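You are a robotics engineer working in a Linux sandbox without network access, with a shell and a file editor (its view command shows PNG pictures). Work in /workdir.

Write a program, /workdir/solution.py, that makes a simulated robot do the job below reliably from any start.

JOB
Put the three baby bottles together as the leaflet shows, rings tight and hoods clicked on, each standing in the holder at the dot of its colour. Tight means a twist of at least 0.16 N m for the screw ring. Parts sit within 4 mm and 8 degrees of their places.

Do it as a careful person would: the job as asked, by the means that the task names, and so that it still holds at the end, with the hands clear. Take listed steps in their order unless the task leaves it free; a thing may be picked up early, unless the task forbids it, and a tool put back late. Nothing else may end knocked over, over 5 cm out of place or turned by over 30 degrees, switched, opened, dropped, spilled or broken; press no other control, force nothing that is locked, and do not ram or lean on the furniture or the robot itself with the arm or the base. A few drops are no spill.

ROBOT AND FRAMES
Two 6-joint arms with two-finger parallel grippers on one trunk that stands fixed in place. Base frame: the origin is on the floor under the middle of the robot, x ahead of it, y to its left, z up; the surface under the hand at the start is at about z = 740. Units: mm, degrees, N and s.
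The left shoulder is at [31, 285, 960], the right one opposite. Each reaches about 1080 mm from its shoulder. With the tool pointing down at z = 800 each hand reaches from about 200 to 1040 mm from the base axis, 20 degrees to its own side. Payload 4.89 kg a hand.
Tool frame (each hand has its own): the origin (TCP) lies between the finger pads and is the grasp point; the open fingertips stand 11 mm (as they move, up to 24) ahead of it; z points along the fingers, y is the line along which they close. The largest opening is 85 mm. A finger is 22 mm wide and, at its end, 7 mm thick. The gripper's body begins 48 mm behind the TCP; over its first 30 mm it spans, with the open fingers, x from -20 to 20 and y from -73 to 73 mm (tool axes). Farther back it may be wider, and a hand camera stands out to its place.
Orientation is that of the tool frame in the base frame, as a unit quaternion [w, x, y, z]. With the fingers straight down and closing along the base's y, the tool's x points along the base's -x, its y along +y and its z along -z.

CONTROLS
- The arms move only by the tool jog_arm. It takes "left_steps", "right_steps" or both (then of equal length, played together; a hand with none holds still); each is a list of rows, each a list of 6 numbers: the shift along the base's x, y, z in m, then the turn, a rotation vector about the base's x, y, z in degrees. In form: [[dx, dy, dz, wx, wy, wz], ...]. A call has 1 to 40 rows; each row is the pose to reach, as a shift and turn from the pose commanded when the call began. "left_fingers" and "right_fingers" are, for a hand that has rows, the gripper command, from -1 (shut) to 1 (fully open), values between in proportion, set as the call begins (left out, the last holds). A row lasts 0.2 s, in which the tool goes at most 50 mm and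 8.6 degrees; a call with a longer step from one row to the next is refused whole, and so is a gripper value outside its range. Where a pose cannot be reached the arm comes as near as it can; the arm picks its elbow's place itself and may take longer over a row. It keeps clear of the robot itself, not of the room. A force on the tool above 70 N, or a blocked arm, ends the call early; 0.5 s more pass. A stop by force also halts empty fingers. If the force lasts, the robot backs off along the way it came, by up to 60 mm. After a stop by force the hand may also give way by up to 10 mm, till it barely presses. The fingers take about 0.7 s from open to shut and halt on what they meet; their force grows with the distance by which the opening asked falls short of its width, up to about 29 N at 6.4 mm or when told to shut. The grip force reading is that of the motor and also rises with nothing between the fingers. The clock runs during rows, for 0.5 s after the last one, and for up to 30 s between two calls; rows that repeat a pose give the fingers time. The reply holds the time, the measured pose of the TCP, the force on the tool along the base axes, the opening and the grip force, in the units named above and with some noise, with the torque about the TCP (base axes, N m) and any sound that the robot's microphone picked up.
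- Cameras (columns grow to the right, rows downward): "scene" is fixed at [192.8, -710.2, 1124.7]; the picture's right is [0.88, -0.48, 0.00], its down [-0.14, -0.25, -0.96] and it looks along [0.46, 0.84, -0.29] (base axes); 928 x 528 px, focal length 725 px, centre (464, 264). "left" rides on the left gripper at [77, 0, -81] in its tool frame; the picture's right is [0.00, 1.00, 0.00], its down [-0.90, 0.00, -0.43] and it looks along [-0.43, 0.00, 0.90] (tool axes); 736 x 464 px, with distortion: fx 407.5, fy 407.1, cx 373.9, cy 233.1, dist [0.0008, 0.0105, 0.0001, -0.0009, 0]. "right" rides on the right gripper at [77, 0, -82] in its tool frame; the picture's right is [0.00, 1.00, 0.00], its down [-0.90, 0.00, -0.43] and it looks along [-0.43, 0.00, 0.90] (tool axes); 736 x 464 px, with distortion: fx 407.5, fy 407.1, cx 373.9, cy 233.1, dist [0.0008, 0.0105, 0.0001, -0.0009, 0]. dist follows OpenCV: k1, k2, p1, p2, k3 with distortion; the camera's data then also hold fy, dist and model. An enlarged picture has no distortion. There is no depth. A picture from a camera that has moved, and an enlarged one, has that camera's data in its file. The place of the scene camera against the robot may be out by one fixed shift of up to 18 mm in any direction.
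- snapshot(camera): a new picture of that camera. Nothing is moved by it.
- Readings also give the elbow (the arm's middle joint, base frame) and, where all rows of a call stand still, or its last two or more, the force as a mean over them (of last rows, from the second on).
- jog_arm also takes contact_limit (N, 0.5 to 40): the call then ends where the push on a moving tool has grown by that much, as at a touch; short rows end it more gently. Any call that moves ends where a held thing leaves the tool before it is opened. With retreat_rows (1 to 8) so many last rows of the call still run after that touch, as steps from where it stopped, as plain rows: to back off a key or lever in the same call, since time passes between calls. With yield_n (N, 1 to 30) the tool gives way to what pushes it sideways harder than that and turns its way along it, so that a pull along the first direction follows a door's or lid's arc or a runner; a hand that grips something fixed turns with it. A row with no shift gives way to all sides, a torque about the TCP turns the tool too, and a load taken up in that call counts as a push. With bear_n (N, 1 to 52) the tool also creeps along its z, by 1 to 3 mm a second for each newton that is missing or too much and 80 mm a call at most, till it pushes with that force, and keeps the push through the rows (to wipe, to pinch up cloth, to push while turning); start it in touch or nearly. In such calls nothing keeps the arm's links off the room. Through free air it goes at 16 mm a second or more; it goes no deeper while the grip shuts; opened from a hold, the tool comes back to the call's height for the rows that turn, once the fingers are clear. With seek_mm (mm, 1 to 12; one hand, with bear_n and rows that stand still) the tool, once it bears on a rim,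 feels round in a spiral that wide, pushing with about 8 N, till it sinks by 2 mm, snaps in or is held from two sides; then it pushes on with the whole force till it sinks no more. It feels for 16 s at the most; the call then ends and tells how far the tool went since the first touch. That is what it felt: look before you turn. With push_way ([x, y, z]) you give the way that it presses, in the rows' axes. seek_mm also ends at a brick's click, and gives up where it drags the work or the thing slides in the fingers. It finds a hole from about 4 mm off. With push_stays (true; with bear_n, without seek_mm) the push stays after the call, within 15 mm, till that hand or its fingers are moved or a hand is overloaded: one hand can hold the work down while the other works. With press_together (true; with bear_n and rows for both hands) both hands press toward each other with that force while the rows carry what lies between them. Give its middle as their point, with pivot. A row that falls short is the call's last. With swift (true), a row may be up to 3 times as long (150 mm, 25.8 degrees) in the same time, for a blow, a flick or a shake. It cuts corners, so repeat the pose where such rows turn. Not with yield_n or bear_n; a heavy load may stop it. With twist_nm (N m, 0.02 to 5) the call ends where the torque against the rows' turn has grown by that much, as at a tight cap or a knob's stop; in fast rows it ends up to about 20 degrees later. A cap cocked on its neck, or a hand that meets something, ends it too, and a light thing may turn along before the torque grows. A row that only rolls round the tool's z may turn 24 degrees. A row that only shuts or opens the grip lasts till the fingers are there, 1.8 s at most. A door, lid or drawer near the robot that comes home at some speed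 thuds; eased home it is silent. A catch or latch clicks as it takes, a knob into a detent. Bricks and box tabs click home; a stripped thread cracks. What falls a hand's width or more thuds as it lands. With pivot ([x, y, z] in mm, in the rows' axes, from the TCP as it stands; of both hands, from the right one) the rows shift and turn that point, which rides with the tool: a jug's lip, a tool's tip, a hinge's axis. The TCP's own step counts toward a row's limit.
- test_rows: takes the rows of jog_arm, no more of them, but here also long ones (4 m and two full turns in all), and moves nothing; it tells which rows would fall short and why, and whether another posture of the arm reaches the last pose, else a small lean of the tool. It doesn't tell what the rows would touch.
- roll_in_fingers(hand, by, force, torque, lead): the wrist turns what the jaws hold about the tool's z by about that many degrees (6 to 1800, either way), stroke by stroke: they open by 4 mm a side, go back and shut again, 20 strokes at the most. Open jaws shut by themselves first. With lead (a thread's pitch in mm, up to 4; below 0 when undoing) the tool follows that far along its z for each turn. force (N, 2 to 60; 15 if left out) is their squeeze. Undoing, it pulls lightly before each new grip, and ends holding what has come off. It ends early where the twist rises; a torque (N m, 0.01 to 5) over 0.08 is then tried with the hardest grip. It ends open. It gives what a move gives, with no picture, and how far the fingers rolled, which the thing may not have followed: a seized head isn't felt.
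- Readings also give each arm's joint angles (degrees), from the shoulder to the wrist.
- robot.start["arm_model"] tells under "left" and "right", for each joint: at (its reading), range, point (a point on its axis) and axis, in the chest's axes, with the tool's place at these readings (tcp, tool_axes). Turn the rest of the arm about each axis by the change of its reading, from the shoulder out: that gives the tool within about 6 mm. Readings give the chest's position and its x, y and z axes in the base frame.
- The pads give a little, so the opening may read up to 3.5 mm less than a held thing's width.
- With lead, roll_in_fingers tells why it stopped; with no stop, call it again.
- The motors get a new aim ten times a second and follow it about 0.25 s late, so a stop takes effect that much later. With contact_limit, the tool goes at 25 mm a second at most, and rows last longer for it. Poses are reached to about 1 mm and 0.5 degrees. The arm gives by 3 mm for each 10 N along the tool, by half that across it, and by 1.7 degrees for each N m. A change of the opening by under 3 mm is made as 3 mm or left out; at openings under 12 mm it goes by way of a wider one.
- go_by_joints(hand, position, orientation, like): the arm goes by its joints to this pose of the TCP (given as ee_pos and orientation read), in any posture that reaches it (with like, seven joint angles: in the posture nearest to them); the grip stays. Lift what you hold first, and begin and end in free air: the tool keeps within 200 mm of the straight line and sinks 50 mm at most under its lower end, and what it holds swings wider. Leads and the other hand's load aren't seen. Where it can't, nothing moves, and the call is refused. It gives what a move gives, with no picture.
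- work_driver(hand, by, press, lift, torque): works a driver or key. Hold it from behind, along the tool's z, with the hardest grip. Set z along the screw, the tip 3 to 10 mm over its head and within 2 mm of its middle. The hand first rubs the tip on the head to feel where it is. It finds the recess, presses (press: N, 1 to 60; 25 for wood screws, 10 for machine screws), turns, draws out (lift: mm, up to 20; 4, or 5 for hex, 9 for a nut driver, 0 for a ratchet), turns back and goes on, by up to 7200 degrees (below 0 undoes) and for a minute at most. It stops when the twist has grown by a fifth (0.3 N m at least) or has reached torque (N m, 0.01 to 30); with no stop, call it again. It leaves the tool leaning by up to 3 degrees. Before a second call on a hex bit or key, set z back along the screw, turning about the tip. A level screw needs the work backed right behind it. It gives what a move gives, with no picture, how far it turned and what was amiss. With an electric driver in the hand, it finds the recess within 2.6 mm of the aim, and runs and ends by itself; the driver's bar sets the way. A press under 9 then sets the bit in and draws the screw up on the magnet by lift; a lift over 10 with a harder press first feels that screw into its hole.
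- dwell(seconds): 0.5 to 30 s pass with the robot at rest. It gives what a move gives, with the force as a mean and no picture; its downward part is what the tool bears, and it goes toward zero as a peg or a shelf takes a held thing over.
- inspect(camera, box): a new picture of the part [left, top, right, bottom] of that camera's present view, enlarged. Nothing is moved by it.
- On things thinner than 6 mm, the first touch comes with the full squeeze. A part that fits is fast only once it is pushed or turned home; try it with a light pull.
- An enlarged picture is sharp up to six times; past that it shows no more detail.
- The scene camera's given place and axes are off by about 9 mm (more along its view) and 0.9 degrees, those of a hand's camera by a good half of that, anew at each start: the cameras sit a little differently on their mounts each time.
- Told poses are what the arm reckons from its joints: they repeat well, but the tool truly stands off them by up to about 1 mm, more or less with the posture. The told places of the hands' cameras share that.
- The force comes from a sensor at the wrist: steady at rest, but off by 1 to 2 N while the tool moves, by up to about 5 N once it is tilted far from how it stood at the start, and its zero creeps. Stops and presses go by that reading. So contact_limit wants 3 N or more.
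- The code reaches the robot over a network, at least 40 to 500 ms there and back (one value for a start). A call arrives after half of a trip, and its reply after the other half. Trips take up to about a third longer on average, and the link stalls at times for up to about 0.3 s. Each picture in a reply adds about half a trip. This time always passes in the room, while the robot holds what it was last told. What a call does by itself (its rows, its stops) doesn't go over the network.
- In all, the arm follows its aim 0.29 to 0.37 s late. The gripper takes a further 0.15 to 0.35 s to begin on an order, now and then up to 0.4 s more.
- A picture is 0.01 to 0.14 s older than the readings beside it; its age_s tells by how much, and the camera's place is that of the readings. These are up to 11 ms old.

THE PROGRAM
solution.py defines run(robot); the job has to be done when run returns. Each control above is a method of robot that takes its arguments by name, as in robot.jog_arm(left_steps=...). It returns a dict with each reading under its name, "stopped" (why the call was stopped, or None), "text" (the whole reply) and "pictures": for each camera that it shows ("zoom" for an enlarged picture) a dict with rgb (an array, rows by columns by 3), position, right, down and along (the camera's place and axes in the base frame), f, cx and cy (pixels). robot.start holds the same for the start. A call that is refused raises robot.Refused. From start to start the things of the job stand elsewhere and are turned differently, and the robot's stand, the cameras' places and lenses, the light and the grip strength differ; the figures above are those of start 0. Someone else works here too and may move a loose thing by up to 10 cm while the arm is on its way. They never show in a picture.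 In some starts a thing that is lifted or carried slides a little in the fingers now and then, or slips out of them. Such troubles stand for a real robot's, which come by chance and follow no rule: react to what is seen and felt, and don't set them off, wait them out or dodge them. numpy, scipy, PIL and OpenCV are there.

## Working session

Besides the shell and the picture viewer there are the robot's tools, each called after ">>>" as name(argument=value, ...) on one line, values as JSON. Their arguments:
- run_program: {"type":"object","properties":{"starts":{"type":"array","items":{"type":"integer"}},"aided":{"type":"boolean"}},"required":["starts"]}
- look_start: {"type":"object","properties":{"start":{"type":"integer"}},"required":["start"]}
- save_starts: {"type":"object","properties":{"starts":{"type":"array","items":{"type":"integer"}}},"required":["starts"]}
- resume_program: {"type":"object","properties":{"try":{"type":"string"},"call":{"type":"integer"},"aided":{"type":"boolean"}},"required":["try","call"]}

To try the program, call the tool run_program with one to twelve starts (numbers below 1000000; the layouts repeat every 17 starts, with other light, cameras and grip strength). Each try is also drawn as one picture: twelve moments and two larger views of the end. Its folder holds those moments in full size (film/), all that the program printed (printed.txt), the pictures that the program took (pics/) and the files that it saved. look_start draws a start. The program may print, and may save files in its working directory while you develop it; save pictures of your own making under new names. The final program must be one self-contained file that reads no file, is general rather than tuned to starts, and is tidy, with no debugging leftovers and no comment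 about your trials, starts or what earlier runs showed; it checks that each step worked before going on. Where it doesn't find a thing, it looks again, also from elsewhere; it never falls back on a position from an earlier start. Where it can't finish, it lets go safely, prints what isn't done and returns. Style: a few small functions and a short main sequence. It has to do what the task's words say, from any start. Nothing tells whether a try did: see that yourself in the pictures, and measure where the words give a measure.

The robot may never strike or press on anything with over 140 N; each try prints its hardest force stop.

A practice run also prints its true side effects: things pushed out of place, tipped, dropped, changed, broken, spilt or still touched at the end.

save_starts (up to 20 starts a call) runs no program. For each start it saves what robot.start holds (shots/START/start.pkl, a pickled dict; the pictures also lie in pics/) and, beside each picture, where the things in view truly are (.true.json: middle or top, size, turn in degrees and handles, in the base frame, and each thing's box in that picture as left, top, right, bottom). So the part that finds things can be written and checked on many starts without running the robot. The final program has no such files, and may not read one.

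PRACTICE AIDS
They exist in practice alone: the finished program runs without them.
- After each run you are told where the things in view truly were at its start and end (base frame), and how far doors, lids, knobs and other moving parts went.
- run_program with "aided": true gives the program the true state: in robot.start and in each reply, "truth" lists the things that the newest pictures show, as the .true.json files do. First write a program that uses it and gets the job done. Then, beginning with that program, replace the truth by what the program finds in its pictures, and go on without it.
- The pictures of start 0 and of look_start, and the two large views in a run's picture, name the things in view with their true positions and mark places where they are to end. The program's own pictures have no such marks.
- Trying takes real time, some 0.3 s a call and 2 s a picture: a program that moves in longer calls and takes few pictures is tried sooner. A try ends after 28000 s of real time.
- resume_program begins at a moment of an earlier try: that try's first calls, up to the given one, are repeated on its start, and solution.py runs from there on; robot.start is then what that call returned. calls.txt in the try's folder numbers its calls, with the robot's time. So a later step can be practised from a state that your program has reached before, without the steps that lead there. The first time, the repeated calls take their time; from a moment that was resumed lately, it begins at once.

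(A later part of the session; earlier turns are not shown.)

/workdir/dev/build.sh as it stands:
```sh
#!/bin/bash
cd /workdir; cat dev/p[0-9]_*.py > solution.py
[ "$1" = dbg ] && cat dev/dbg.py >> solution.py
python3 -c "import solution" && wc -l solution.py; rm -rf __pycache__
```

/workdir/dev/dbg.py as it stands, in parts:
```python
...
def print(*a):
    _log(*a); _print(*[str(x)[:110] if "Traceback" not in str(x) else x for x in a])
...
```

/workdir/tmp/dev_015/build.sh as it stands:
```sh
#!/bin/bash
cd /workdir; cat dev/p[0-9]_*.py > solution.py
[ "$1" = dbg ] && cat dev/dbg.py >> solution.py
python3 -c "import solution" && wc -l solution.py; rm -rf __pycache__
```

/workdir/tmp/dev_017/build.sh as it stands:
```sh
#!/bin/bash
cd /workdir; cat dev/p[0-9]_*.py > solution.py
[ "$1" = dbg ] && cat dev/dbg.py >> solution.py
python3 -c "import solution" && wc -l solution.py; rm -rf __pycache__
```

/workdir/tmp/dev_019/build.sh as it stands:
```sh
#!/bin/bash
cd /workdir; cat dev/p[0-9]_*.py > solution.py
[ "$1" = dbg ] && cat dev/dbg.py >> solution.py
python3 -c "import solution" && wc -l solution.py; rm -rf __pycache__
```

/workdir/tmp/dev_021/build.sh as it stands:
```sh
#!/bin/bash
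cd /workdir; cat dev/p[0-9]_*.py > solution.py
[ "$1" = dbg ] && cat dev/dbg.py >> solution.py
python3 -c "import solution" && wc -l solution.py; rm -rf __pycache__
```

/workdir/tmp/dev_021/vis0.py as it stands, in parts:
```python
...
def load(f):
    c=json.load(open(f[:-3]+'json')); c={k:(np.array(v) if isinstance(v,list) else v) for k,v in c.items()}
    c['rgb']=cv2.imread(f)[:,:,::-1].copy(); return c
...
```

>>> run_program(starts=[141,152,153,156,157,164,161,166], aided=true)

```text
start 141: the program ran to its end; ended at 2052 s after 1189 calls; force stops 0; side effects: none; picture: runs/023_start141/film.png
truly, at the start (base frame, mm): bottle holder middle [676.0, 140.0, 767.0], turned -90.0 degrees; baby bottle middle [784.0, -38.0, 805.0], turned 14.0 degrees; vent insert middle [561.0, 239.0, 760.0], turned 162.0 degrees; bottle teat middle [597.0, 1.0, 768.0], turned -86.0 degrees; baby bottle middle [944.0, 378.0, 766.0], turned 92.0 degrees; vent insert middle [528.0, 455.0, 755.0], turned 11.0 degrees; bottle teat middle [616.0, -150.0, 768.0], turned -128.0 degrees; baby bottle middle [772.0, -182.0, 805.0], turned 87.0 degrees; vent insert middle [563.0, 326.0, 760.0], turned -177.0 degrees; bottle teat middle [568.0, -221.0, 764.0], turned -7.0 degrees; screw ring middle [687.0, 350.0, 759.0], turned -169.0 degrees; bottle hood middle [695.0, -60.0, 772.0], turned -90.0 degrees; screw ring middle [660.0, -217.0, 757.0], turned 6.0 degrees; bottle hood middle [805.0, 369.0, 772.0], turned -91.0 degrees; screw ring middle [676.0, 482.0, 759.0], turned -9.0 degrees; bottle hood middle [835.0, 230.0, 772.0], turned -123.0 degrees
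truly, at the end (base frame, mm): bottle holder middle [679.0, 134.0, 767.0], turned -90.0 degrees; baby bottle middle [689.0, 220.0, 811.0], turned 43.0 degrees; baby bottle middle [689.0, 133.0, 811.0], turned -151.0 degrees; baby bottle middle [688.0, 48.0, 811.0], turned 74.0 degrees; screw ring middle [689.0, 220.0, 865.0], turned 19.0 degrees; bottle hood middle [689.0, 220.0, 888.0], turned -59.0 degrees; screw ring middle [689.0, 133.0, 865.0], turned -39.0 degrees; bottle hood middle [689.0, 133.0, 888.0], turned -92.0 degrees; screw ring middle [688.0, 48.0, 865.0], turned 159.0 degrees; bottle hood middle [688.0, 48.0, 888.0], turned -126.0 degrees; enamel tray middle [565.0, -655.0, 754.0], turned -90.0 degrees
The pink bottle, at its bottle: the right arm was stopped in row 5 (right hand): the held thing left the tool;
The teal bottle, at its vent: the fingers missed the vent; looking again.
The pink bottle, at its vent: DROPPED vent; looking again.
The pink bottle, at its vent: DROPPED vent; looking again.
The yellow bottle, at its teat: DROPPED teat; looking again.
The yellow bottle, at its teat: DROPPED teat; looking again.
The yellow bottle, at its ring: DROPPED yellow ring; looking again.
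All three bottles are put together.

start 152: the program ran to its end; ended at 380 s after 285 calls; force stops 0; side effects: mixer spout was pushed out of place; picture: runs/023_start152/film.png
truly, at the start (base frame, mm): bottle holder middle [626.0, 90.0, 767.0], turned -90.0 degrees; baby bottle middle [773.0, -86.0, 805.0], turned 60.0 degrees; vent insert middle [491.0, 357.0, 760.0], turned -101.0 degrees; bottle teat middle [523.0, 93.0, 768.0], turned -12.0 degrees; baby bottle middle [893.0, 442.0, 766.0], turned -99.0 degrees; vent insert middle [475.0, 278.0, 750.0], turned 107.0 degrees; bottle teat middle [526.0, -19.0, 768.0], turned 45.0 degrees; baby bottle middle [795.0, -201.0, 805.0], turned -70.0 degrees; vent insert middle [543.0, 153.0, 760.0], turned 14.0 degrees; bottle teat middle [520.0, -247.0, 768.0], turned 136.0 degrees; screw ring middle [645.0, 290.0, 759.0], turned -90.0 degrees; bottle hood middle [660.0, -86.0, 772.0], turned -65.0 degrees; screw ring middle [612.0, -222.0, 759.0], turned -22.0 degrees; bottle hood middle [786.0, 318.0, 772.0], turned 51.0 degrees; screw ring middle [671.0, 419.0, 759.0], turned 103.0 degrees; bottle hood middle [722.0, 215.0, 772.0], turned 100.0 degrees
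truly, at the end (base frame, mm): bottle holder middle [626.0, 90.0, 767.0], turned -90.0 degrees; baby bottle middle [636.0, 177.0, 811.0], turned 45.0 degrees; vent insert middle [491.0, 357.0, 760.0], turned -101.0 degrees; bottle teat middle [523.0, 93.0, 768.0], turned -12.0 degrees; baby bottle middle [597.0, 542.0, 766.0], turned -45.0 degrees; vent insert middle [475.0, 278.0, 750.0], turned 107.0 degrees; bottle teat middle [526.0, -19.0, 768.0], turned 45.0 degrees; baby bottle middle [795.0, -201.0, 805.0], turned -70.0 degrees; vent insert middle [543.0, 153.0, 760.0], turned 14.0 degrees; bottle teat middle [520.0, -247.0, 768.0], turned 135.0 degrees; screw ring middle [645.0, 290.0, 759.0], turned -90.0 degrees; bottle hood middle [660.0, -86.0, 772.0], turned -65.0 degrees; screw ring middle [612.0, -222.0, 759.0], turned -22.0 degrees; bottle hood middle [786.0, 318.0, 772.0], turned 51.0 degrees; screw ring middle [671.0, 419.0, 759.0], turned 103.0 degrees; bottle hood middle [722.0, 215.0, 772.0], turned 100.0 degrees
The yellow bottle, at its bottle: the left fingers met something on their way; looking again.
The yellow bottle, at its bottle: the left arm fell short of a pose; looking again.
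The yellow bottle, at its bottle: the left arm fell short of a pose; looking again.
The yellow bottle, at its bottle: the left arm fell short of a pose; looking again.
The yellow bottle, at its bottle: the left arm fell short of a pose; looking again.
The yellow bottle, at its bottle: the left arm fell short of a pose; looking again.
The yellow bottle, at its bottle: the left arm fell short of a pose; looking again.
The yellow bottle, at its bottle: the left arm fell short of a pose; looking again.
The yellow bottle, at its bottle: the left arm fell short of a pose; looking again.
The pink bottle, at its bottle: the left arm fell short of a pose; looking again.
The pink bottle, at its bottle: the left arm fell short of a pose; looking again.
The pink bottle, at its bottle: the left arm fell short of a pose; looking again.
The pink bottle, at its bottle: the left arm fell short of a pose; looking again.
The pink bottle, at its bottle: the left arm fell short of a pose; looking again.
The pink bottle, at its bottle: the left arm fell short of a pose; looking again.
The pink bottle, at its bottle: the left arm fell short of a pose; looking again.
The pink bottle, at its bottle: the left arm fell short of a pose; looking again.
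The pink bottle, at its bottle: the left arm fell short of a pose; looking again.
The teal bottle, at its vent: the left arm fell short of a pose; looking again.
The teal bottle, at its vent: the left arm fell short of a pose; looking again.
The teal bottle, at its vent: the left arm fell short of a pose; looking again.
The teal bottle, at its vent: the left arm fell short of a pose; looking again.
The teal bottle, at its vent: the left arm fell short of a pose; looking again.
The teal bottle, at its vent: the left arm fell short of a pose; looking again.
The teal bottle, at its vent: the left arm fell short of a pose; looking again.
The teal bottle, at its vent: the left arm fell short of a pose; looking again.
The teal bottle, at its vent: the left arm fell short of a pose; looking again.
Trouble: the left arm fell short of a pose.
Trouble: the left arm fell short of a pose.
Not done: bottle (yellow), bottle (pink), vent (teal), vent (yellow), vent (pink), teat (teal), teat (yellow),

start 153: the program ran to its end; ended at 4580 s after 2295 calls; force stops 0; side effects: none; picture: runs/023_start153/film.png
truly, at the start (base frame, mm): bottle holder middle [626.0, 90.0, 767.0], turned -90.0 degrees; baby bottle middle [770.0, -86.0, 805.0], turned -132.0 degrees; vent insert middle [756.0, 453.0, 750.0], turned -101.0 degrees; bottle teat middle [479.0, -212.0, 764.0], turned 156.0 degrees; baby bottle middle [902.0, 424.0, 766.0], turned -90.0 degrees; vent insert middle [477.0, 364.0, 755.0], turned -49.0 degrees; bottle teat middle [524.0, -3.0, 768.0], turned -111.0 degrees; baby bottle middle [783.0, -192.0, 805.0], turned -153.0 degrees; vent insert middle [523.0, 183.0, 760.0], turned 25.0 degrees; bottle teat middle [710.0, -273.0, 764.0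], turned -101.0 degrees; screw ring middle [672.0, 305.0, 759.0], turned -52.0 degrees; bottle hood middle [663.0, -91.0, 772.0], turned 25.0 degrees; screw ring middle [595.0, -195.0, 759.0], turned 28.0 degrees; bottle hood middle [745.0, 290.0, 772.0], turned -90.0 degrees; screw ring middle [652.0, 394.0, 759.0], turned -104.0 degrees; bottle hood middle [755.0, 170.0, 772.0], turned 81.0 degrees
truly, at the end (base frame, mm): bottle holder middle [635.0, 231.0, 767.0], turned -73.0 degrees; baby bottle middle [571.0, -97.0, 775.0], turned -89.0 degrees; baby bottle middle [642.0, 233.0, 811.0], turned -60.0 degrees; bottle teat middle [647.0, -97.0, 773.0], turned -88.0 degrees; baby bottle middle [668.0, 151.0, 811.0], turned -133.0 degrees; vent insert middle [623.0, -97.0, 774.0], turned 91.0 degrees; screw ring middle [626.0, -97.0, 775.0], turned 90.0 degrees; bottle hood middle [631.0, 228.0, 891.0], turned -12.0 degrees; screw ring middle [642.0, 233.0, 865.0], turned -140.0 degrees; bottle hood middle [728.0, 318.0, 772.0], turned -89.0 degrees; screw ring middle [668.0, 151.0, 865.0], turned 84.0 degrees; bottle hood middle [668.0, 151.0, 888.0], turned 28.0 degrees; enamel tray middle [515.0, -705.0, 754.0], turned -90.0 degrees
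The yellow bottle, at its teat: DROPPED teat; looking again.
The yellow bottle, at its ring: DROPPED yellow ring; looking again.
The teal bottle, at its hood: DROPPED teal hood; looking again.
The yellow bottle, at its vent: no vent is to be seen; looking again.
The yellow bottle, at its vent: no vent is to be seen; looking again.
The yellow bottle, at its vent: no vent is to be seen; looking again.
The yellow bottle, at its vent: no vent is to be seen; looking again.
The yellow bottle, at its vent: no vent is to be seen; looking again.
The yellow bottle, at its vent: no vent is to be seen; looking again.
The yellow bottle, at its vent: no vent is to be seen; looking again.
The teal bottle, at its hood: the right arm fell short of a pose; looking again.
The teal bottle, at its bottle: no teal bottle is to be seen; looking again.
The teal bottle, at its bottle: no teal bottle is to be seen; looking again.
The teal bottle, at its bottle: no teal bottle is to be seen; looking again.
The teal bottle, at its bottle: no teal bottle is to be seen; looking again.
The teal bottle, at its bottle: no teal bottle is to be seen; looking again.
The teal bottle, at its bottle: the fingers missed the teal bottle; looking again.
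The teal bottle, at its bottle: no teal bottle is to be seen; looking again.
Not done: bottle (teal), vent (teal), vent (yellow), teat (teal), teat (yellow), ring (teal), ring (yellow), h

start 156: the program ran to its end; ended at 1939 s after 1031 calls; force stops 0; side effects: none; picture: runs/023_start156/film.png
truly, at the start (base frame, mm): bottle holder middle [728.0, 109.0, 767.0], turned 13.0 degrees; baby bottle middle [835.0, -62.0, 805.0], turned 4.0 degrees; vent insert middle [585.0, 312.0, 760.0], turned 119.0 degrees; bottle teat middle [641.0, -9.0, 768.0], turned 60.0 degrees; baby bottle middle [953.0, 471.0, 766.0], turned 99.0 degrees; vent insert middle [549.0, 169.0, 760.0], turned 132.0 degrees; bottle teat middle [649.0, -80.0, 768.0], turned 172.0 degrees; baby bottle middle [836.0, -171.0, 805.0], turned -62.0 degrees; vent insert middle [778.0, 441.0, 760.0], turned 45.0 degrees; bottle teat middle [564.0, -21.0, 768.0], turned 164.0 degrees; screw ring middle [676.0, 295.0, 759.0], turned -3.0 degrees; bottle hood middle [729.0, -84.0, 772.0], turned -114.0 degrees; screw ring middle [679.0, -202.0, 759.0], turned -166.0 degrees; bottle hood middle [828.0, 325.0, 772.0], turned 39.0 degrees; screw ring middle [672.0, 451.0, 759.0], turned -159.0 degrees; bottle hood middle [775.0, 230.0, 772.0], turned 92.0 degrees
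truly, at the end (base frame, mm): bottle holder middle [729.0, 109.0, 767.0], turned 13.0 degrees; baby bottle middle [643.0, 99.0, 811.0], turned 90.0 degrees; baby bottle middle [727.0, 117.0, 811.0], turned 68.0 degrees; baby bottle middle [811.0, 138.0, 811.0], turned 56.0 degrees; screw ring middle [643.0, 99.0, 865.0], turned -74.0 degrees; bottle hood middle [643.0, 99.0, 888.0], turned -31.0 degrees; screw ring middle [727.0, 117.0, 865.0], turned 108.0 degrees; bottle hood middle [727.0, 117.0, 888.0], turned 148.0 degrees; screw ring middle [811.0, 138.0, 865.0], turned 115.0 degrees; bottle hood middle [811.0, 138.0, 888.0], turned -152.0 degrees; enamel tray middle [565.0, -655.0, 754.0], turned -90.0 degrees
The yellow bottle, at its bottle: DROPPED yellow bottle; looking again.
The yellow bottle, at its bottle: DROPPED yellow bottle; looking again.
The teal bottle, at its teat: the right arm was stopped in row 4 (right hand): the held thing left the tool; t
The teal bottle, at its ring: DROPPED teal ring; looking again.
The yellow bottle, at its ring: the yellow ring is not seen where it was; looking again.
All three bottles are put together.

start 157: the program ran to its end; ended at 2083 s after 1094 calls; force stops 0; side effects: none; picture: runs/023_start157/film.png
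truly, at the start (base frame, mm): bottle holder middle [718.0, 74.0, 767.0], turned 2.0 degrees; baby bottle middle [823.0, -44.0, 805.0], turned -135.0 degrees; vent insert middle [702.0, 504.0, 750.0], turned -150.0 degrees; bottle teat middle [584.0, -130.0, 768.0], turned 125.0 degrees; baby bottle middle [814.0, 457.0, 805.0], turned 108.0 degrees; vent insert middle [590.0, 502.0, 755.0], turned 69.0 degrees; bottle teat middle [550.0, -202.0, 768.0], turned -171.0 degrees; baby bottle middle [818.0, -196.0, 805.0], turned -40.0 degrees; vent insert middle [592.0, 208.0, 760.0], turned -3.0 degrees; bottle teat middle [726.0, -136.0, 768.0], turned -77.0 degrees; screw ring middle [736.0, 325.0, 759.0], turned 151.0 degrees; bottle hood middle [695.0, -60.0, 772.0], turned -90.0 degrees; screw ring middle [688.0, -223.0, 756.0], turned 79.0 degrees; bottle hood middle [824.0, 322.0, 772.0], turned 148.0 degrees; screw ring middle [695.0, 430.0, 759.0], turned -90.0 degrees; bottle hood middle [827.0, 205.0, 772.0], turned 178.0 degrees
truly, at the end (base frame, mm): bottle holder middle [719.0, 74.0, 767.0], turned 2.0 degrees; baby bottle middle [634.0, 81.0, 811.0], turned -64.0 degrees; baby bottle middle [720.0, 84.0, 811.0], turned -176.0 degrees; baby bottle middle [805.0, 87.0, 811.0], turned 89.0 degrees; screw ring middle [634.0, 81.0, 865.0], turned 69.0 degrees; bottle hood middle [634.0, 81.0, 888.0], turned -13.0 degrees; screw ring middle [720.0, 84.0, 865.0], turned 81.0 degrees; bottle hood middle [720.0, 84.0, 888.0], turned -121.0 degrees; screw ring middle [805.0, 87.0, 865.0], turned 172.0 degrees; bottle hood middle [805.0, 87.0, 888.0], turned -92.0 degrees; enamel tray middle [565.0, -655.0, 754.0], turned -90.0 degrees
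The pink bottle, at its bottle: DROPPED pink bottle; looking again.
The pink bottle, at its bottle: DROPPED pink bottle; looking again.
The pink bottle, at its vent: DROPPED vent; looking again.
The pink bottle, at its vent: the fingers missed the vent; looking again.
The pink bottle, at its vent: DROPPED vent; looking again.
The yellow bottle, at its ring: DROPPED yellow ring; looking again.
All three bottles are put together.

start 164: the program ran to its end; ended at 2581 s after 1302 calls; force stops 0; side effects: none; picture: runs/023_start164/film.png
truly, at the start (base frame, mm): bottle holder middle [714.0, 71.0, 767.0], turned -174.0 degrees; baby bottle middle [772.0, -64.0, 805.0], turned -64.0 degrees; vent insert middle [568.0, 191.0, 760.0], turned -69.0 degrees; bottle teat middle [864.0, -185.0, 763.0], turned 142.0 degrees; baby bottle middle [831.0, 430.0, 805.0], turned -93.0 degrees; vent insert middle [528.0, 394.0, 755.0], turned -65.0 degrees; bottle teat middle [541.0, 60.0, 768.0], turned 175.0 degrees; baby bottle middle [740.0, -205.0, 805.0], turned 64.0 degrees; vent insert middle [670.0, 230.0, 760.0], turned -65.0 degrees; bottle teat middle [565.0, -152.0, 768.0], turned 101.0 degrees; screw ring middle [695.0, 300.0, 759.0], turned -91.0 degrees; bottle hood middle [675.0, -39.0, 772.0], turned -56.0 degrees; screw ring middle [659.0, -217.0, 757.0], turned 74.0 degrees; bottle hood middle [795.0, 340.0, 772.0], turned -90.0 degrees; screw ring middle [716.0, 443.0, 759.0], turned -22.0 degrees; bottle hood middle [840.0, 262.0, 772.0], turned -104.0 degrees
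truly, at the end (base frame, mm): bottle holder middle [715.0, 70.0, 767.0], turned -174.0 degrees; baby bottle middle [802.0, 70.0, 811.0], turned -121.0 degrees; baby bottle middle [717.0, 61.0, 811.0], turned 167.0 degrees; baby bottle middle [632.0, 52.0, 811.0], turned -20.0 degrees; screw ring middle [802.0, 70.0, 865.0], turned -4.0 degrees; bottle hood middle [802.0, 70.0, 888.0], turned 151.0 degrees; screw ring middle [717.0, 61.0, 865.0], turned -97.0 degrees; bottle hood middle [717.0, 61.0, 888.0], turned -174.0 degrees; screw ring middle [632.0, 52.0, 865.0], turned 63.0 degrees; bottle hood middle [632.0, 52.0, 888.0], turned 171.0 degrees; enamel tray middle [565.0, -655.0, 754.0], turned -90.0 degrees
The pink bottle, at its bottle: DROPPED pink bottle; looking again.
The teal bottle, at its teat: DROPPED teat; looking again.
The yellow bottle, at its teat: the teat does not sit right; looking again.
The yellow bottle, at its teat: DROPPED teat; looking again.
The teal bottle, at its ring: DROPPED teal ring; looking again.
The teal bottle, at its hood: DROPPED teal hood; looking again.
All three bottles are put together.

start 161: the program ran to its end; ended at 1906 s after 949 calls; force stops 0; side effects: none; picture: runs/023_start161/film.png
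truly, at the start (base frame, mm): bottle holder middle [677.0, 151.0, 767.0], turned -92.0 degrees; baby bottle middle [767.0, -32.0, 805.0], turned -98.0 degrees; vent insert middle [633.0, 441.0, 760.0], turned -130.0 degrees; bottle teat middle [609.0, -87.0, 768.0], turned -146.0 degrees; baby bottle middle [825.0, 473.0, 805.0], turned 52.0 degrees; vent insert middle [562.0, 99.0, 760.0], turned -99.0 degrees; bottle teat middle [550.0, -212.0, 763.0], turned 133.0 degrees; baby bottle middle [801.0, -129.0, 805.0], turned -43.0 degrees; vent insert middle [596.0, 383.0, 760.0], turned 132.0 degrees; bottle teat middle [538.0, -97.0, 768.0], turned -158.0 degrees; screw ring middle [722.0, 333.0, 759.0], turned -115.0 degrees; bottle hood middle [688.0, -49.0, 772.0], turned -92.0 degrees; screw ring middle [614.0, -167.0, 759.0], turned 178.0 degrees; bottle hood middle [804.0, 346.0, 772.0], turned -92.0 degrees; screw ring middle [741.0, 462.0, 759.0], turned -123.0 degrees; bottle hood middle [789.0, 185.0, 772.0], turned 83.0 degrees
truly, at the end (base frame, mm): bottle holder middle [679.0, 153.0, 767.0], turned -92.0 degrees; baby bottle middle [692.0, 239.0, 811.0], turned -70.0 degrees; baby bottle middle [689.0, 153.0, 811.0], turned 35.0 degrees; baby bottle middle [687.0, 67.0, 811.0], turned -60.0 degrees; screw ring middle [692.0, 239.0, 865.0], turned 37.0 degrees; bottle hood middle [692.0, 239.0, 888.0], turned -65.0 degrees; screw ring middle [689.0, 153.0, 865.0], turned -7.0 degrees; bottle hood middle [689.0, 153.0, 888.0], turned -107.0 degrees; screw ring middle [687.0, 67.0, 865.0], turned 48.0 degrees; bottle hood middle [687.0, 67.0, 888.0], turned 19.0 degrees; enamel tray middle [565.0, -655.0, 754.0], turned -90.0 degrees
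The pink bottle, at its vent: DROPPED vent; looking again.
The pink bottle, at its teat: DROPPED teat; looking again.
The yellow bottle, at its ring: no way to take the yellow ring and stand it up; looking again.
The yellow bottle, at its hood: the left arm was stopped in row 6 (left hand): the held thing left the tool; t
All three bottles are put together.

start 166: the program ran to its end; ended at 1739 s after 989 calls; force stops 0; side effects: none; picture: runs/023_start166/film.png
truly, at the start (base frame, mm): bottle holder middle [726.0, 132.0, 767.0], turned -90.0 degrees; baby bottle middle [853.0, 39.0, 805.0], turned -55.0 degrees; vent insert middle [618.0, 240.0, 760.0], turned -75.0 degrees; bottle teat middle [571.0, 13.0, 763.0], turned 89.0 degrees; baby bottle middle [922.0, 571.0, 765.0], turned 161.0 degrees; vent insert middle [614.0, 437.0, 760.0], turned 39.0 degrees; bottle teat middle [622.0, 80.0, 768.0], turned 180.0 degrees; baby bottle middle [880.0, -119.0, 805.0], turned 134.0 degrees; vent insert middle [632.0, 163.0, 760.0], turned 51.0 degrees; bottle teat middle [591.0, -130.0, 768.0], turned 11.0 degrees; screw ring middle [746.0, 332.0, 759.0], turned -90.0 degrees; bottle hood middle [723.0, -73.0, 772.0], turned -122.0 degrees; screw ring middle [724.0, -166.0, 759.0], turned 19.0 degrees; bottle hood middle [813.0, 341.0, 772.0], turned 0.0 degrees; screw ring middle [768.0, 469.0, 759.0], turned -98.0 degrees; bottle hood middle [871.0, 256.0, 772.0], turned 83.0 degrees
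truly, at the end (base frame, mm): bottle holder middle [725.0, 135.0, 767.0], turned -90.0 degrees; baby bottle middle [734.0, 220.0, 811.0], turned -46.0 degrees; baby bottle middle [734.0, 135.0, 811.0], turned 148.0 degrees; baby bottle middle [736.0, 48.0, 811.0], turned 120.0 degrees; screw ring middle [734.0, 220.0, 865.0], turned 87.0 degrees; bottle hood middle [734.0, 220.0, 888.0], turned -93.0 degrees; screw ring middle [734.0, 135.0, 865.0], turned -125.0 degrees; bottle hood middle [734.0, 135.0, 888.0], turned 1.0 degrees; screw ring middle [736.0, 48.0, 865.0], turned 75.0 degrees; bottle hood middle [736.0, 48.0, 888.0], turned 79.0 degrees; enamel tray middle [615.0, -655.0, 754.0], turned -90.0 degrees
The yellow bottle, at its vent: the left fingers met something on their way; looking again.
The yellow bottle, at its teat: DROPPED teat; looking again.
All three bottles are put together.
```

```bash
cd /workdir; L=runs/023_start152/log.txt; n=$(grep -n "met something" $L | head -1 | cut -d: -f1); sed -n "$((n-20)),$((n+12))p" $L | cut -c1-215
```

```text
 139  211.5    = plan_move (<left h108 lean-35 op50 m3 tilt55> <left h108 lean-35 op50 m6 tilt35> <yellow bottle [756. 103. 750.] t0 s0.00 [err [120. -74.  -6.] true tilt 0]>) 
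 139  211.5   = plan_move (<left h72 lean-90 op66 m11 tilt0> <left h72 lean-90 op66 m11 tilt0> <yellow bottle [557.1 504.1 765.7] t90 s0.00 [err [-297.   101.    -0.3] true tilt 90]>) 
 139  211.5   take  <yellow bottle [838.9 449.6 766.2] t90 s0.97 [err [ 0.2 -1.3  0.5] true tilt 90]> <left h72 lean-90 op66 m11 tilt0>
 142  217.9      seen <yellow bottle [838.5 449.7 766.2] t90 s0.98 [err [-0.2 -1.2  0.5] true tilt 90]> snug 0.64 shift [-0.4  0.   0. ] 
 145  225.6      approach left [909.5 438.  776.1] short None off [-0.2  0.4 -0.9] F [-0.3 -0.3  0.4]
 146  227.6      fingers left 0 -> 47.4 37.8 F [ 0.  -0.4  0.4]
 148  231.0   = take left 
 148  231.0   put_down left <left h72 lean-90 op66 m11 tilt0> <yellow bottle [557.1 504.1 765.7] t90 s0.00 [err [-297.   101.   -95.3] true tilt 90]>
 153  244.3      * stopped in row 17 (left hand): the force on the tool changed by as much as was asked; the commanded pose now l [] [608.2 554.7 775.4] F [ 0.3 -0.2  1.1]
 153  244.3      approach left [607.9 554.7 774.4] short 0.98 off [ 0.3 -0.   1. ] F [ 0.3 -0.2  1.1]
 156  248.3   = put_down <yellow bottle [557.1 504.1 765.7] t90 s0.00 [err [-1.   1.  -0.3] true tilt 90]> 
 156  248.3   examine  <yellow bottle [557.1 504.1 765.7] t90 s0.00 [err [-1.   1.  -0.3] true tilt 90]>
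 164  260.2      study <yellow bottle [559.1 502.6 766.5] t90 s0.95 [err [ 1.  -0.4  0.6] true tilt 90]> snug 0.56
 164  260.2   = examine <yellow bottle [559.1 502.6 766.5] t90 s0.95 [err [ 1.  -0.4  0.6] true tilt 90]> 
 164  260.2   plan_move  <yellow bottle [559.1 502.6 766.5] t90 s0.95 [err [ 1.  -0.4  0.6] true tilt 90]> 
 164  260.2   = plan_move (<left h108 lean-35 op50 m3 tilt55> <left h108 lean-35 op50 m6 tilt35> <yellow bottle [756. 103. 750.] t0 s0.00 [err [120. -74.  -6.] true tilt 0]>) 
 164  260.2   take  <yellow bottle [559.1 502.6 766.5] t90 s0.95 [err [ 1.  -0.4  0.6] true tilt 90]> <left h108 lean-35 op50 m3 tilt55>
 168  270.9      seen <yellow bottle [559.7 503.  766.5] t90 s0.90 [err [ 1.5 -0.   0.6] true tilt 90]> snug 0.57 shift [0.6 0.4 0. ] 
 172  276.2      * stopped in row 4 (left hand): the force on the tool changed by as much as was asked; the commanded pose now li [] [680.1 624.7 810. ] F [-0.4  0.8 -1.2]
 172  276.2      approach left [646.7 590.3 777.5] short 57.97 off [33.4 34.4 32.5] F [-0.4  0.8 -1.2]
 172  276.2    !! take the left fingers met something on their way
 172  276.2   !! do_step the left fingers met something on their way
 172  276.2  The yellow bottle, at its bottle: the left fingers met something on their way; looking again.
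 172  276.2  clear_hands 
 177  283.0   !! clear_hands the left arm fell short of a pose
 177  283.0  The yellow bottle, at its bottle: the left arm fell short of a pose; looking again.
 177  283.0  clear_hands 
 181  286.8   !! clear_hands the left arm fell short of a pose
 181  286.8  The yellow bottle, at its bottle: the left arm fell short of a pose; looking again.
 181  286.8  clear_hands 
 185  290.7   !! clear_hands the left arm fell short of a pose
 185  290.7  The yellow bottle, at its bottle: the left arm fell short of a pose; looking again.
 185  290.7  clear_hands 
```

View /workdir/runs/023_start152/film.png

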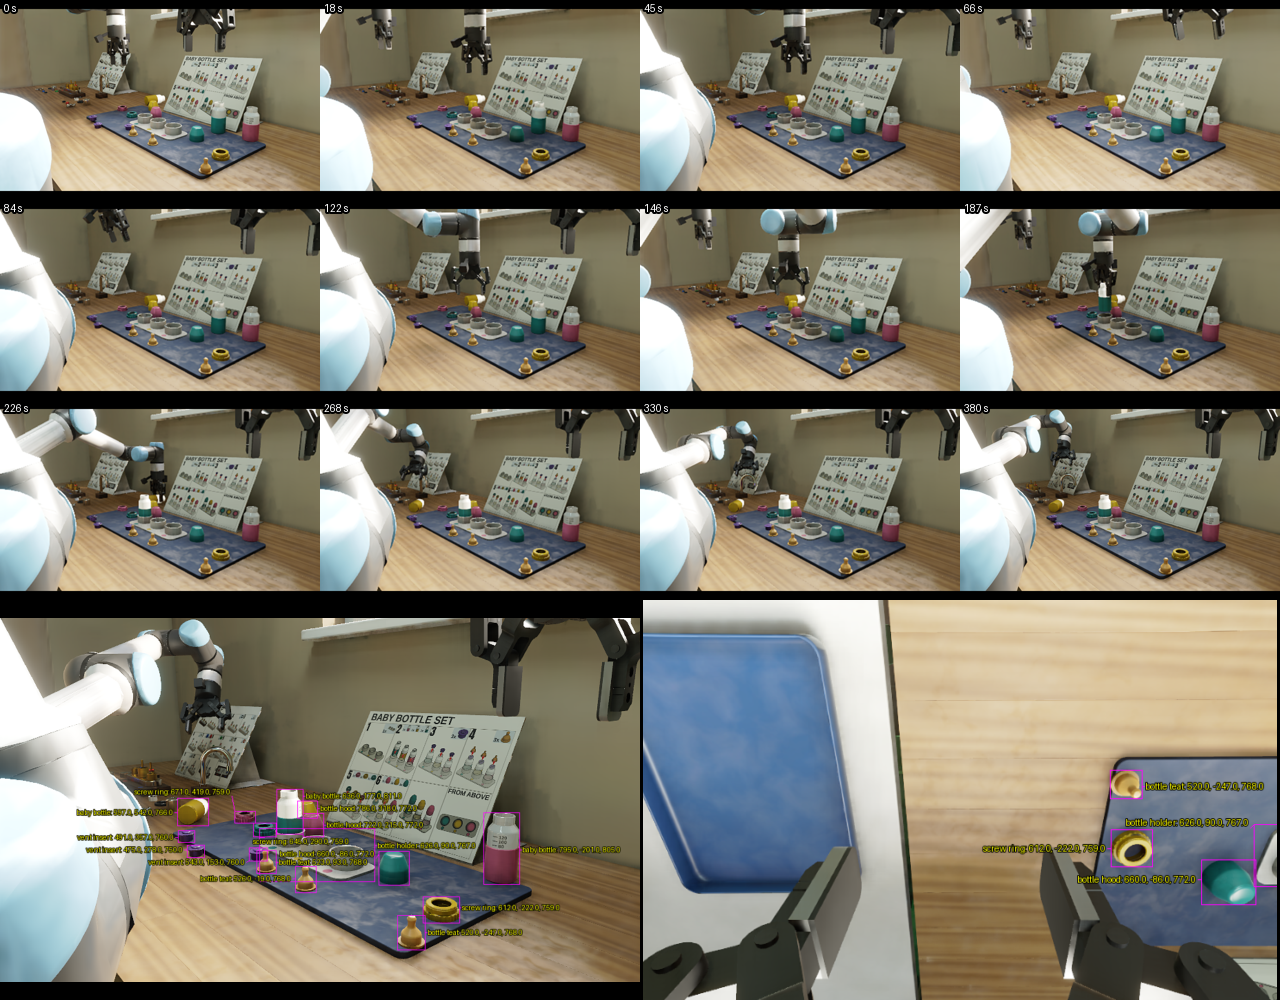

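```bash
cd /workdir; python3 - <<'E'
import json,glob,collections,numpy as np
d=collections.defaultdict(list)
for f in glob.glob('shots/*/pics/*.true.json')+glob.glob('runs/*/pics/*.true.json')[:400]:
    j=json.load(open(f)); j=j['things'] if isinstance(j,dict) else j
    for t in j:
        if not any(k in t['name'] for k in('bottle','vent insert','screw ring')): d[t['name']].append((f.split('/')[1],t.get('centre'),t.get('size')))
for k,v in d.items():
    v0=[x for x in v if x[0]=='0'] or v
    print(k,v0[0],len(v), sorted({tuple(x[1][:2]) for x in v if x[1]})[:3])
E
ls tmp | head -40 | tr '\n' ' '; sed -n 1,40p dev/t_runs.py
```

```text
a.jpg a.png cal.pkl d1.txt d2.txt dev_015 dev_017 dev_019 dev_021 drop_1.txt drop_2.txt drop_3.txt exp_head.py found.pkl h.py m.jpg o1.txt o2.txt room.pkl solution_017.py t.py exec(open('/workdir/dev/t_util.py').read())
import re,os
CAMAX=np.array([[0,1,0],[-.9026,0,-.4305],[-.4305,0,.9026]])
def runpics(run):
    calls=[int(l.split()[0]) for l in open(f'/workdir/runs/{run}/calls.txt') if 'inspect' in l or 'snapshot' in l]
    fs=sorted([f for f in glob.glob(f'/workdir/runs/{run}/pics/*.png') if not os.path.basename(f).startswith('000')],key=lambda f:int(os.path.basename(f).split('_')[0]))
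    return dict(zip(calls,fs))
def mounts(run):
    t=open(f'/workdir/runs/{run}/log.txt' if os.path.exists(f'/workdir/runs/{run}/log.txt') else f'/workdir/runs/{run}/printed.txt').read()
    m=re.findall(r'mount (\w+) (\[.*?\]) white (\[.*?\])',t)
    if m: return {h:(np.array(eval(a)),np.array(eval(b))/100) for h,a,b in m}
    m=re.findall(r'mount \[(.*?)\] white \[(.*?)\]',t)
    return {h:(np.array(a.split(),float),np.array(b.split(),float)/100) for h,(a,b) in zip(('right','left'),m)}
def runview(run,call,hand):
    pic=filepic(runpics(run)[call]); R=np.array([pic['right'],pic['down'],pic['along']]).T@CAMAX
    return View(pic,Pose(pic['position']-R@CAMERA,R),*mounts(run)[hand])
```

```bash
cd /workdir; python3 dev/t_sum.py 023_start153 | tail -n +14 | cut -c1-330 | head -24; L=runs/023_start153/log.txt; n=$(grep -n "DROP teal hood" $L | head -1 | cut -d: -f1); sed -n "$n,$((n+40))p" $L | cut -c1-150 | grep -v "= examine\|!! exam\|examine  <"
```

```text
 386 teat yellow   S(t31/32 .90/.57) MOVE t(.73/.77 e-0.4,-0.9 d0.4) g17.5 
   ##  407  820.5  The yellow bottle, at its teat: DROPPED teat; looking again. 
 438 teat yellow   S(t0/0 .88/.71) t(.72/.70 e0.2,0.1 d0.7) g18.2 v(1/.66 e0.5,-1. d0.8) t(.68/.58 e0.6,-0.9 d0.2) 
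 469 teat pink     S(t26/26 .90/.66) MOVE t(1/.58 e0.4,-0.7 d0.5) g17.2 T0.7 S(t0/0 .95/.60) t(.79/.66 e0.7,-0.3 d0.5) g17.2 v(1/.63 e-0.1,-0.5 d1.5) t(.71/.58 e-0.,-0.4 d0.1) 
 525 ring teal     S(t0/0 .97/.68) r(.99/.70 e0.7,1.4 d1.2) t(.80/.52 e1.1,0.8 d0.7) T-0.5 r(1/.66 e0.7,1. d0.9) b(.99/.95 e1.6,-1.2 d2.4) r(1/.53 e-0.3,1.2 d1.3) r r r r r r81/0.28 r2/0.29 
 606 ring yellow   S(t1/0 .98/.71) r(.66/.78 e0.3,-0.3 d0.2) 
   ##  626 1277.5  The yellow bottle, at its ring: DROPPED yellow ring; looking again. 
 659 ring yellow   S(t1/0 .97/.71) r(.67/.77 e0.6,-0.1 d0.7) t(.77/.50 e1.,-0.7 d0.6) T-0.3 r(.55/.56 e0.9,0. d1.1) b(1/.89 e2.3,-0.7 d0.8) g50.2 r(.97/.54 e0.1,1.4 d1.7) r r r r r r81/0.21 r7/0.12 r5/0.29 r6/0.31 
 745 ring pink     S(t1/0 .96/.55) r(1/.62 e0.4,1.4 d0.4) t(.73/.49 e1.5,1.4 d0.8) T-0.8 r(1/.63 e1.1,1.2 d0.9) b(.99/.86 e1.3,1. d0.4) g50.8 r(1/.57 e-0.2,-0.9 d1.8) r r r r r r83/0.19 r5/0.11 r3/0.28 r5/0.30 
 832 hood teal     S(t1/0 .99/.83) h(1/.89 e0.1,-0.1 d0.1) g45.5 
   ##  855 1763.6  The teal bottle, at its hood: DROPPED teal hood; looking again. S(t52/24 .70/.27) S(t3/0 .21/.21) S(t24/0 .14/.24) S(t147/0 .00/.16) S(t1/0 .46/.37) S(t66/0 .36/.17) 
 949 vent yellow   
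   ##  949 1949.2  The yellow bottle, at its vent: no vent is to be seen; looking again. S(t49/24 .60/.29) S(t46/0 .00/.15) S(t114/0 .39/.14) 
1023 vent yellow   
   ## 1023 2082.4  The yellow bottle, at its vent: no vent is to be seen; looking again. S(t2/24 .50/.32) S(t147/0 .00/.16) S(t165/24 .67/.31) S(t64/0 .35/.18) 
1104 vent yellow   
   ## 1104 2232.2  The yellow bottle, at its vent: no vent is to be seen; looking again. S(t48/24 .60/.30) S(t70/0 .00/.15) S(t64/0 .35/.18) 
1178 vent yellow   
   ## 1178 2365.4  The yellow bottle, at its vent: no vent is to be seen; looking again. S(t1/24 .51/.33) S(t70/0 .00/.15) S(t166/24 .67/.32) S(t64/0 .35/.17) 
1259 vent yellow   
   ## 1259 2515.3  The yellow bottle, at its vent: no vent is to be seen; looking again. S(t1/24 .50/.33) S(t149/0 .00/.16) S(t166/24 .67/.31) S(t64/0 .36/.18) 
1340 vent yellow   
   ## 1340 2665.0  The yellow bottle, at its vent: no vent is to be seen; looking again. S(t53/24 .68/.27) S(t148/0 .00/.18) S(t89/0 .36/.15) 
1414 vent yellow   
 853 1760.2   DROP teal hood [616.3  71.1 960.2]
 855 1763.6   !! do_step DROPPED teal hood
 855 1763.6  The teal bottle, at its hood: DROPPED teal hood; looking again.
 855 1763.6  clear_hands 
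 857 1770.4  survey 
 885 1810.2   check_bottle  teal True
 885 1810.2    look_at_seat  hood teal
 891 1823.2        study <teal hood [630.3 189.7 850.7] t52 s0.70 [err [ 15.   83.9 -26.6] true tilt 24]> snug 0.27
 891 1823.2    = look_at_seat False 
 891 1823.2   check_bottle  yellow False
 891 1823.2    look_at_seat  ring yellow
 897 1839.2        study <yellow ring [634.1  91.2 857.7] t3 s0.21 [err [-0.5  1.3  1.7] true tilt 0]> snug 0.21
 897 1839.2    = look_at_seat False cpu 2.3
 897 1839.2    look_at_seat  teat yellow
 903 1856.0        study <teat [644.5  75.9 870.9] t24 s0.14 [err [  3.3 -13.4   1.4] true tilt 0]> snug 0.24
 903 1856.0    = look_at_seat False cpu 2.1
 903 1856.0    look_at_seat  vent yellow
 909 1872.7        study <vent [635.7  87.4 868.2] t147 s0.00 [err [-1.5  1.8 -2.2] true tilt 0]> snug 0.16
 909 1872.7    = look_at_seat False 
 909 1872.7    look_at_seat  bottle yellow
 915 1888.8        study <yellow bottle [635.7  91.6 756.1] t1 s0.46 [err [-0.   1.2  0.1] true tilt 0]> snug 0.37
 915 1888.8    = look_at_seat True cpu 2.4
 915 1888.8   check_bottle  pink True
 949 1949.2      study <yellow ring [605.   77.6 760.2] t66 s0.36 [err [ -26.6   -4.9 -101.1] true tilt 0]> snug 0.17
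 949 1949.2  H[636.5  89.7 756. ] 0.12 [[626.0, 90.0, 767.0]] leaflet [828. 111. 740.]
 949 1949.2      <yellow hood [745.6 289.  751.6] t4 s0.98 [err [-0.5  0.   2. ] true tilt 0]>
 949 1949.2      <pink hood [757.5 169.7 750.7] t4 s0.90 [err [1.3 0.6 1.1] true tilt 0]>
 949 1949.2      <teal hood [630.3 189.7 850.7] t52 s0.70 [err [ 15.   83.9 -26.6] true tilt 24]>
 949 1949.2  built {'teal': ['bottle', 'vent', 'teat', 'ring'], 'yellow': ['bottle'], 'pink': ['bottle', 'vent', 'teat', 'ring']}
```

```bash
cd /workdir; dev/build.sh >/dev/null; python3 - <<'E'
import cv2,numpy as np
P='runs/022_start152/pics/'
a=cv2.imread(P+'259_left.png'); b=cv2.imread(P+'276_left.png'); c=cv2.imread(P+'000_scene.png')[100:400,100:560]
c=cv2.resize(c,(736,480))[:464]; d=cv2.imread(P+'273_left.png')
cv2.imwrite('tmp/m.jpg',np.vstack([np.hstack([a,b]),np.hstack([c,d])]))
E
```

```text
(no output)
```

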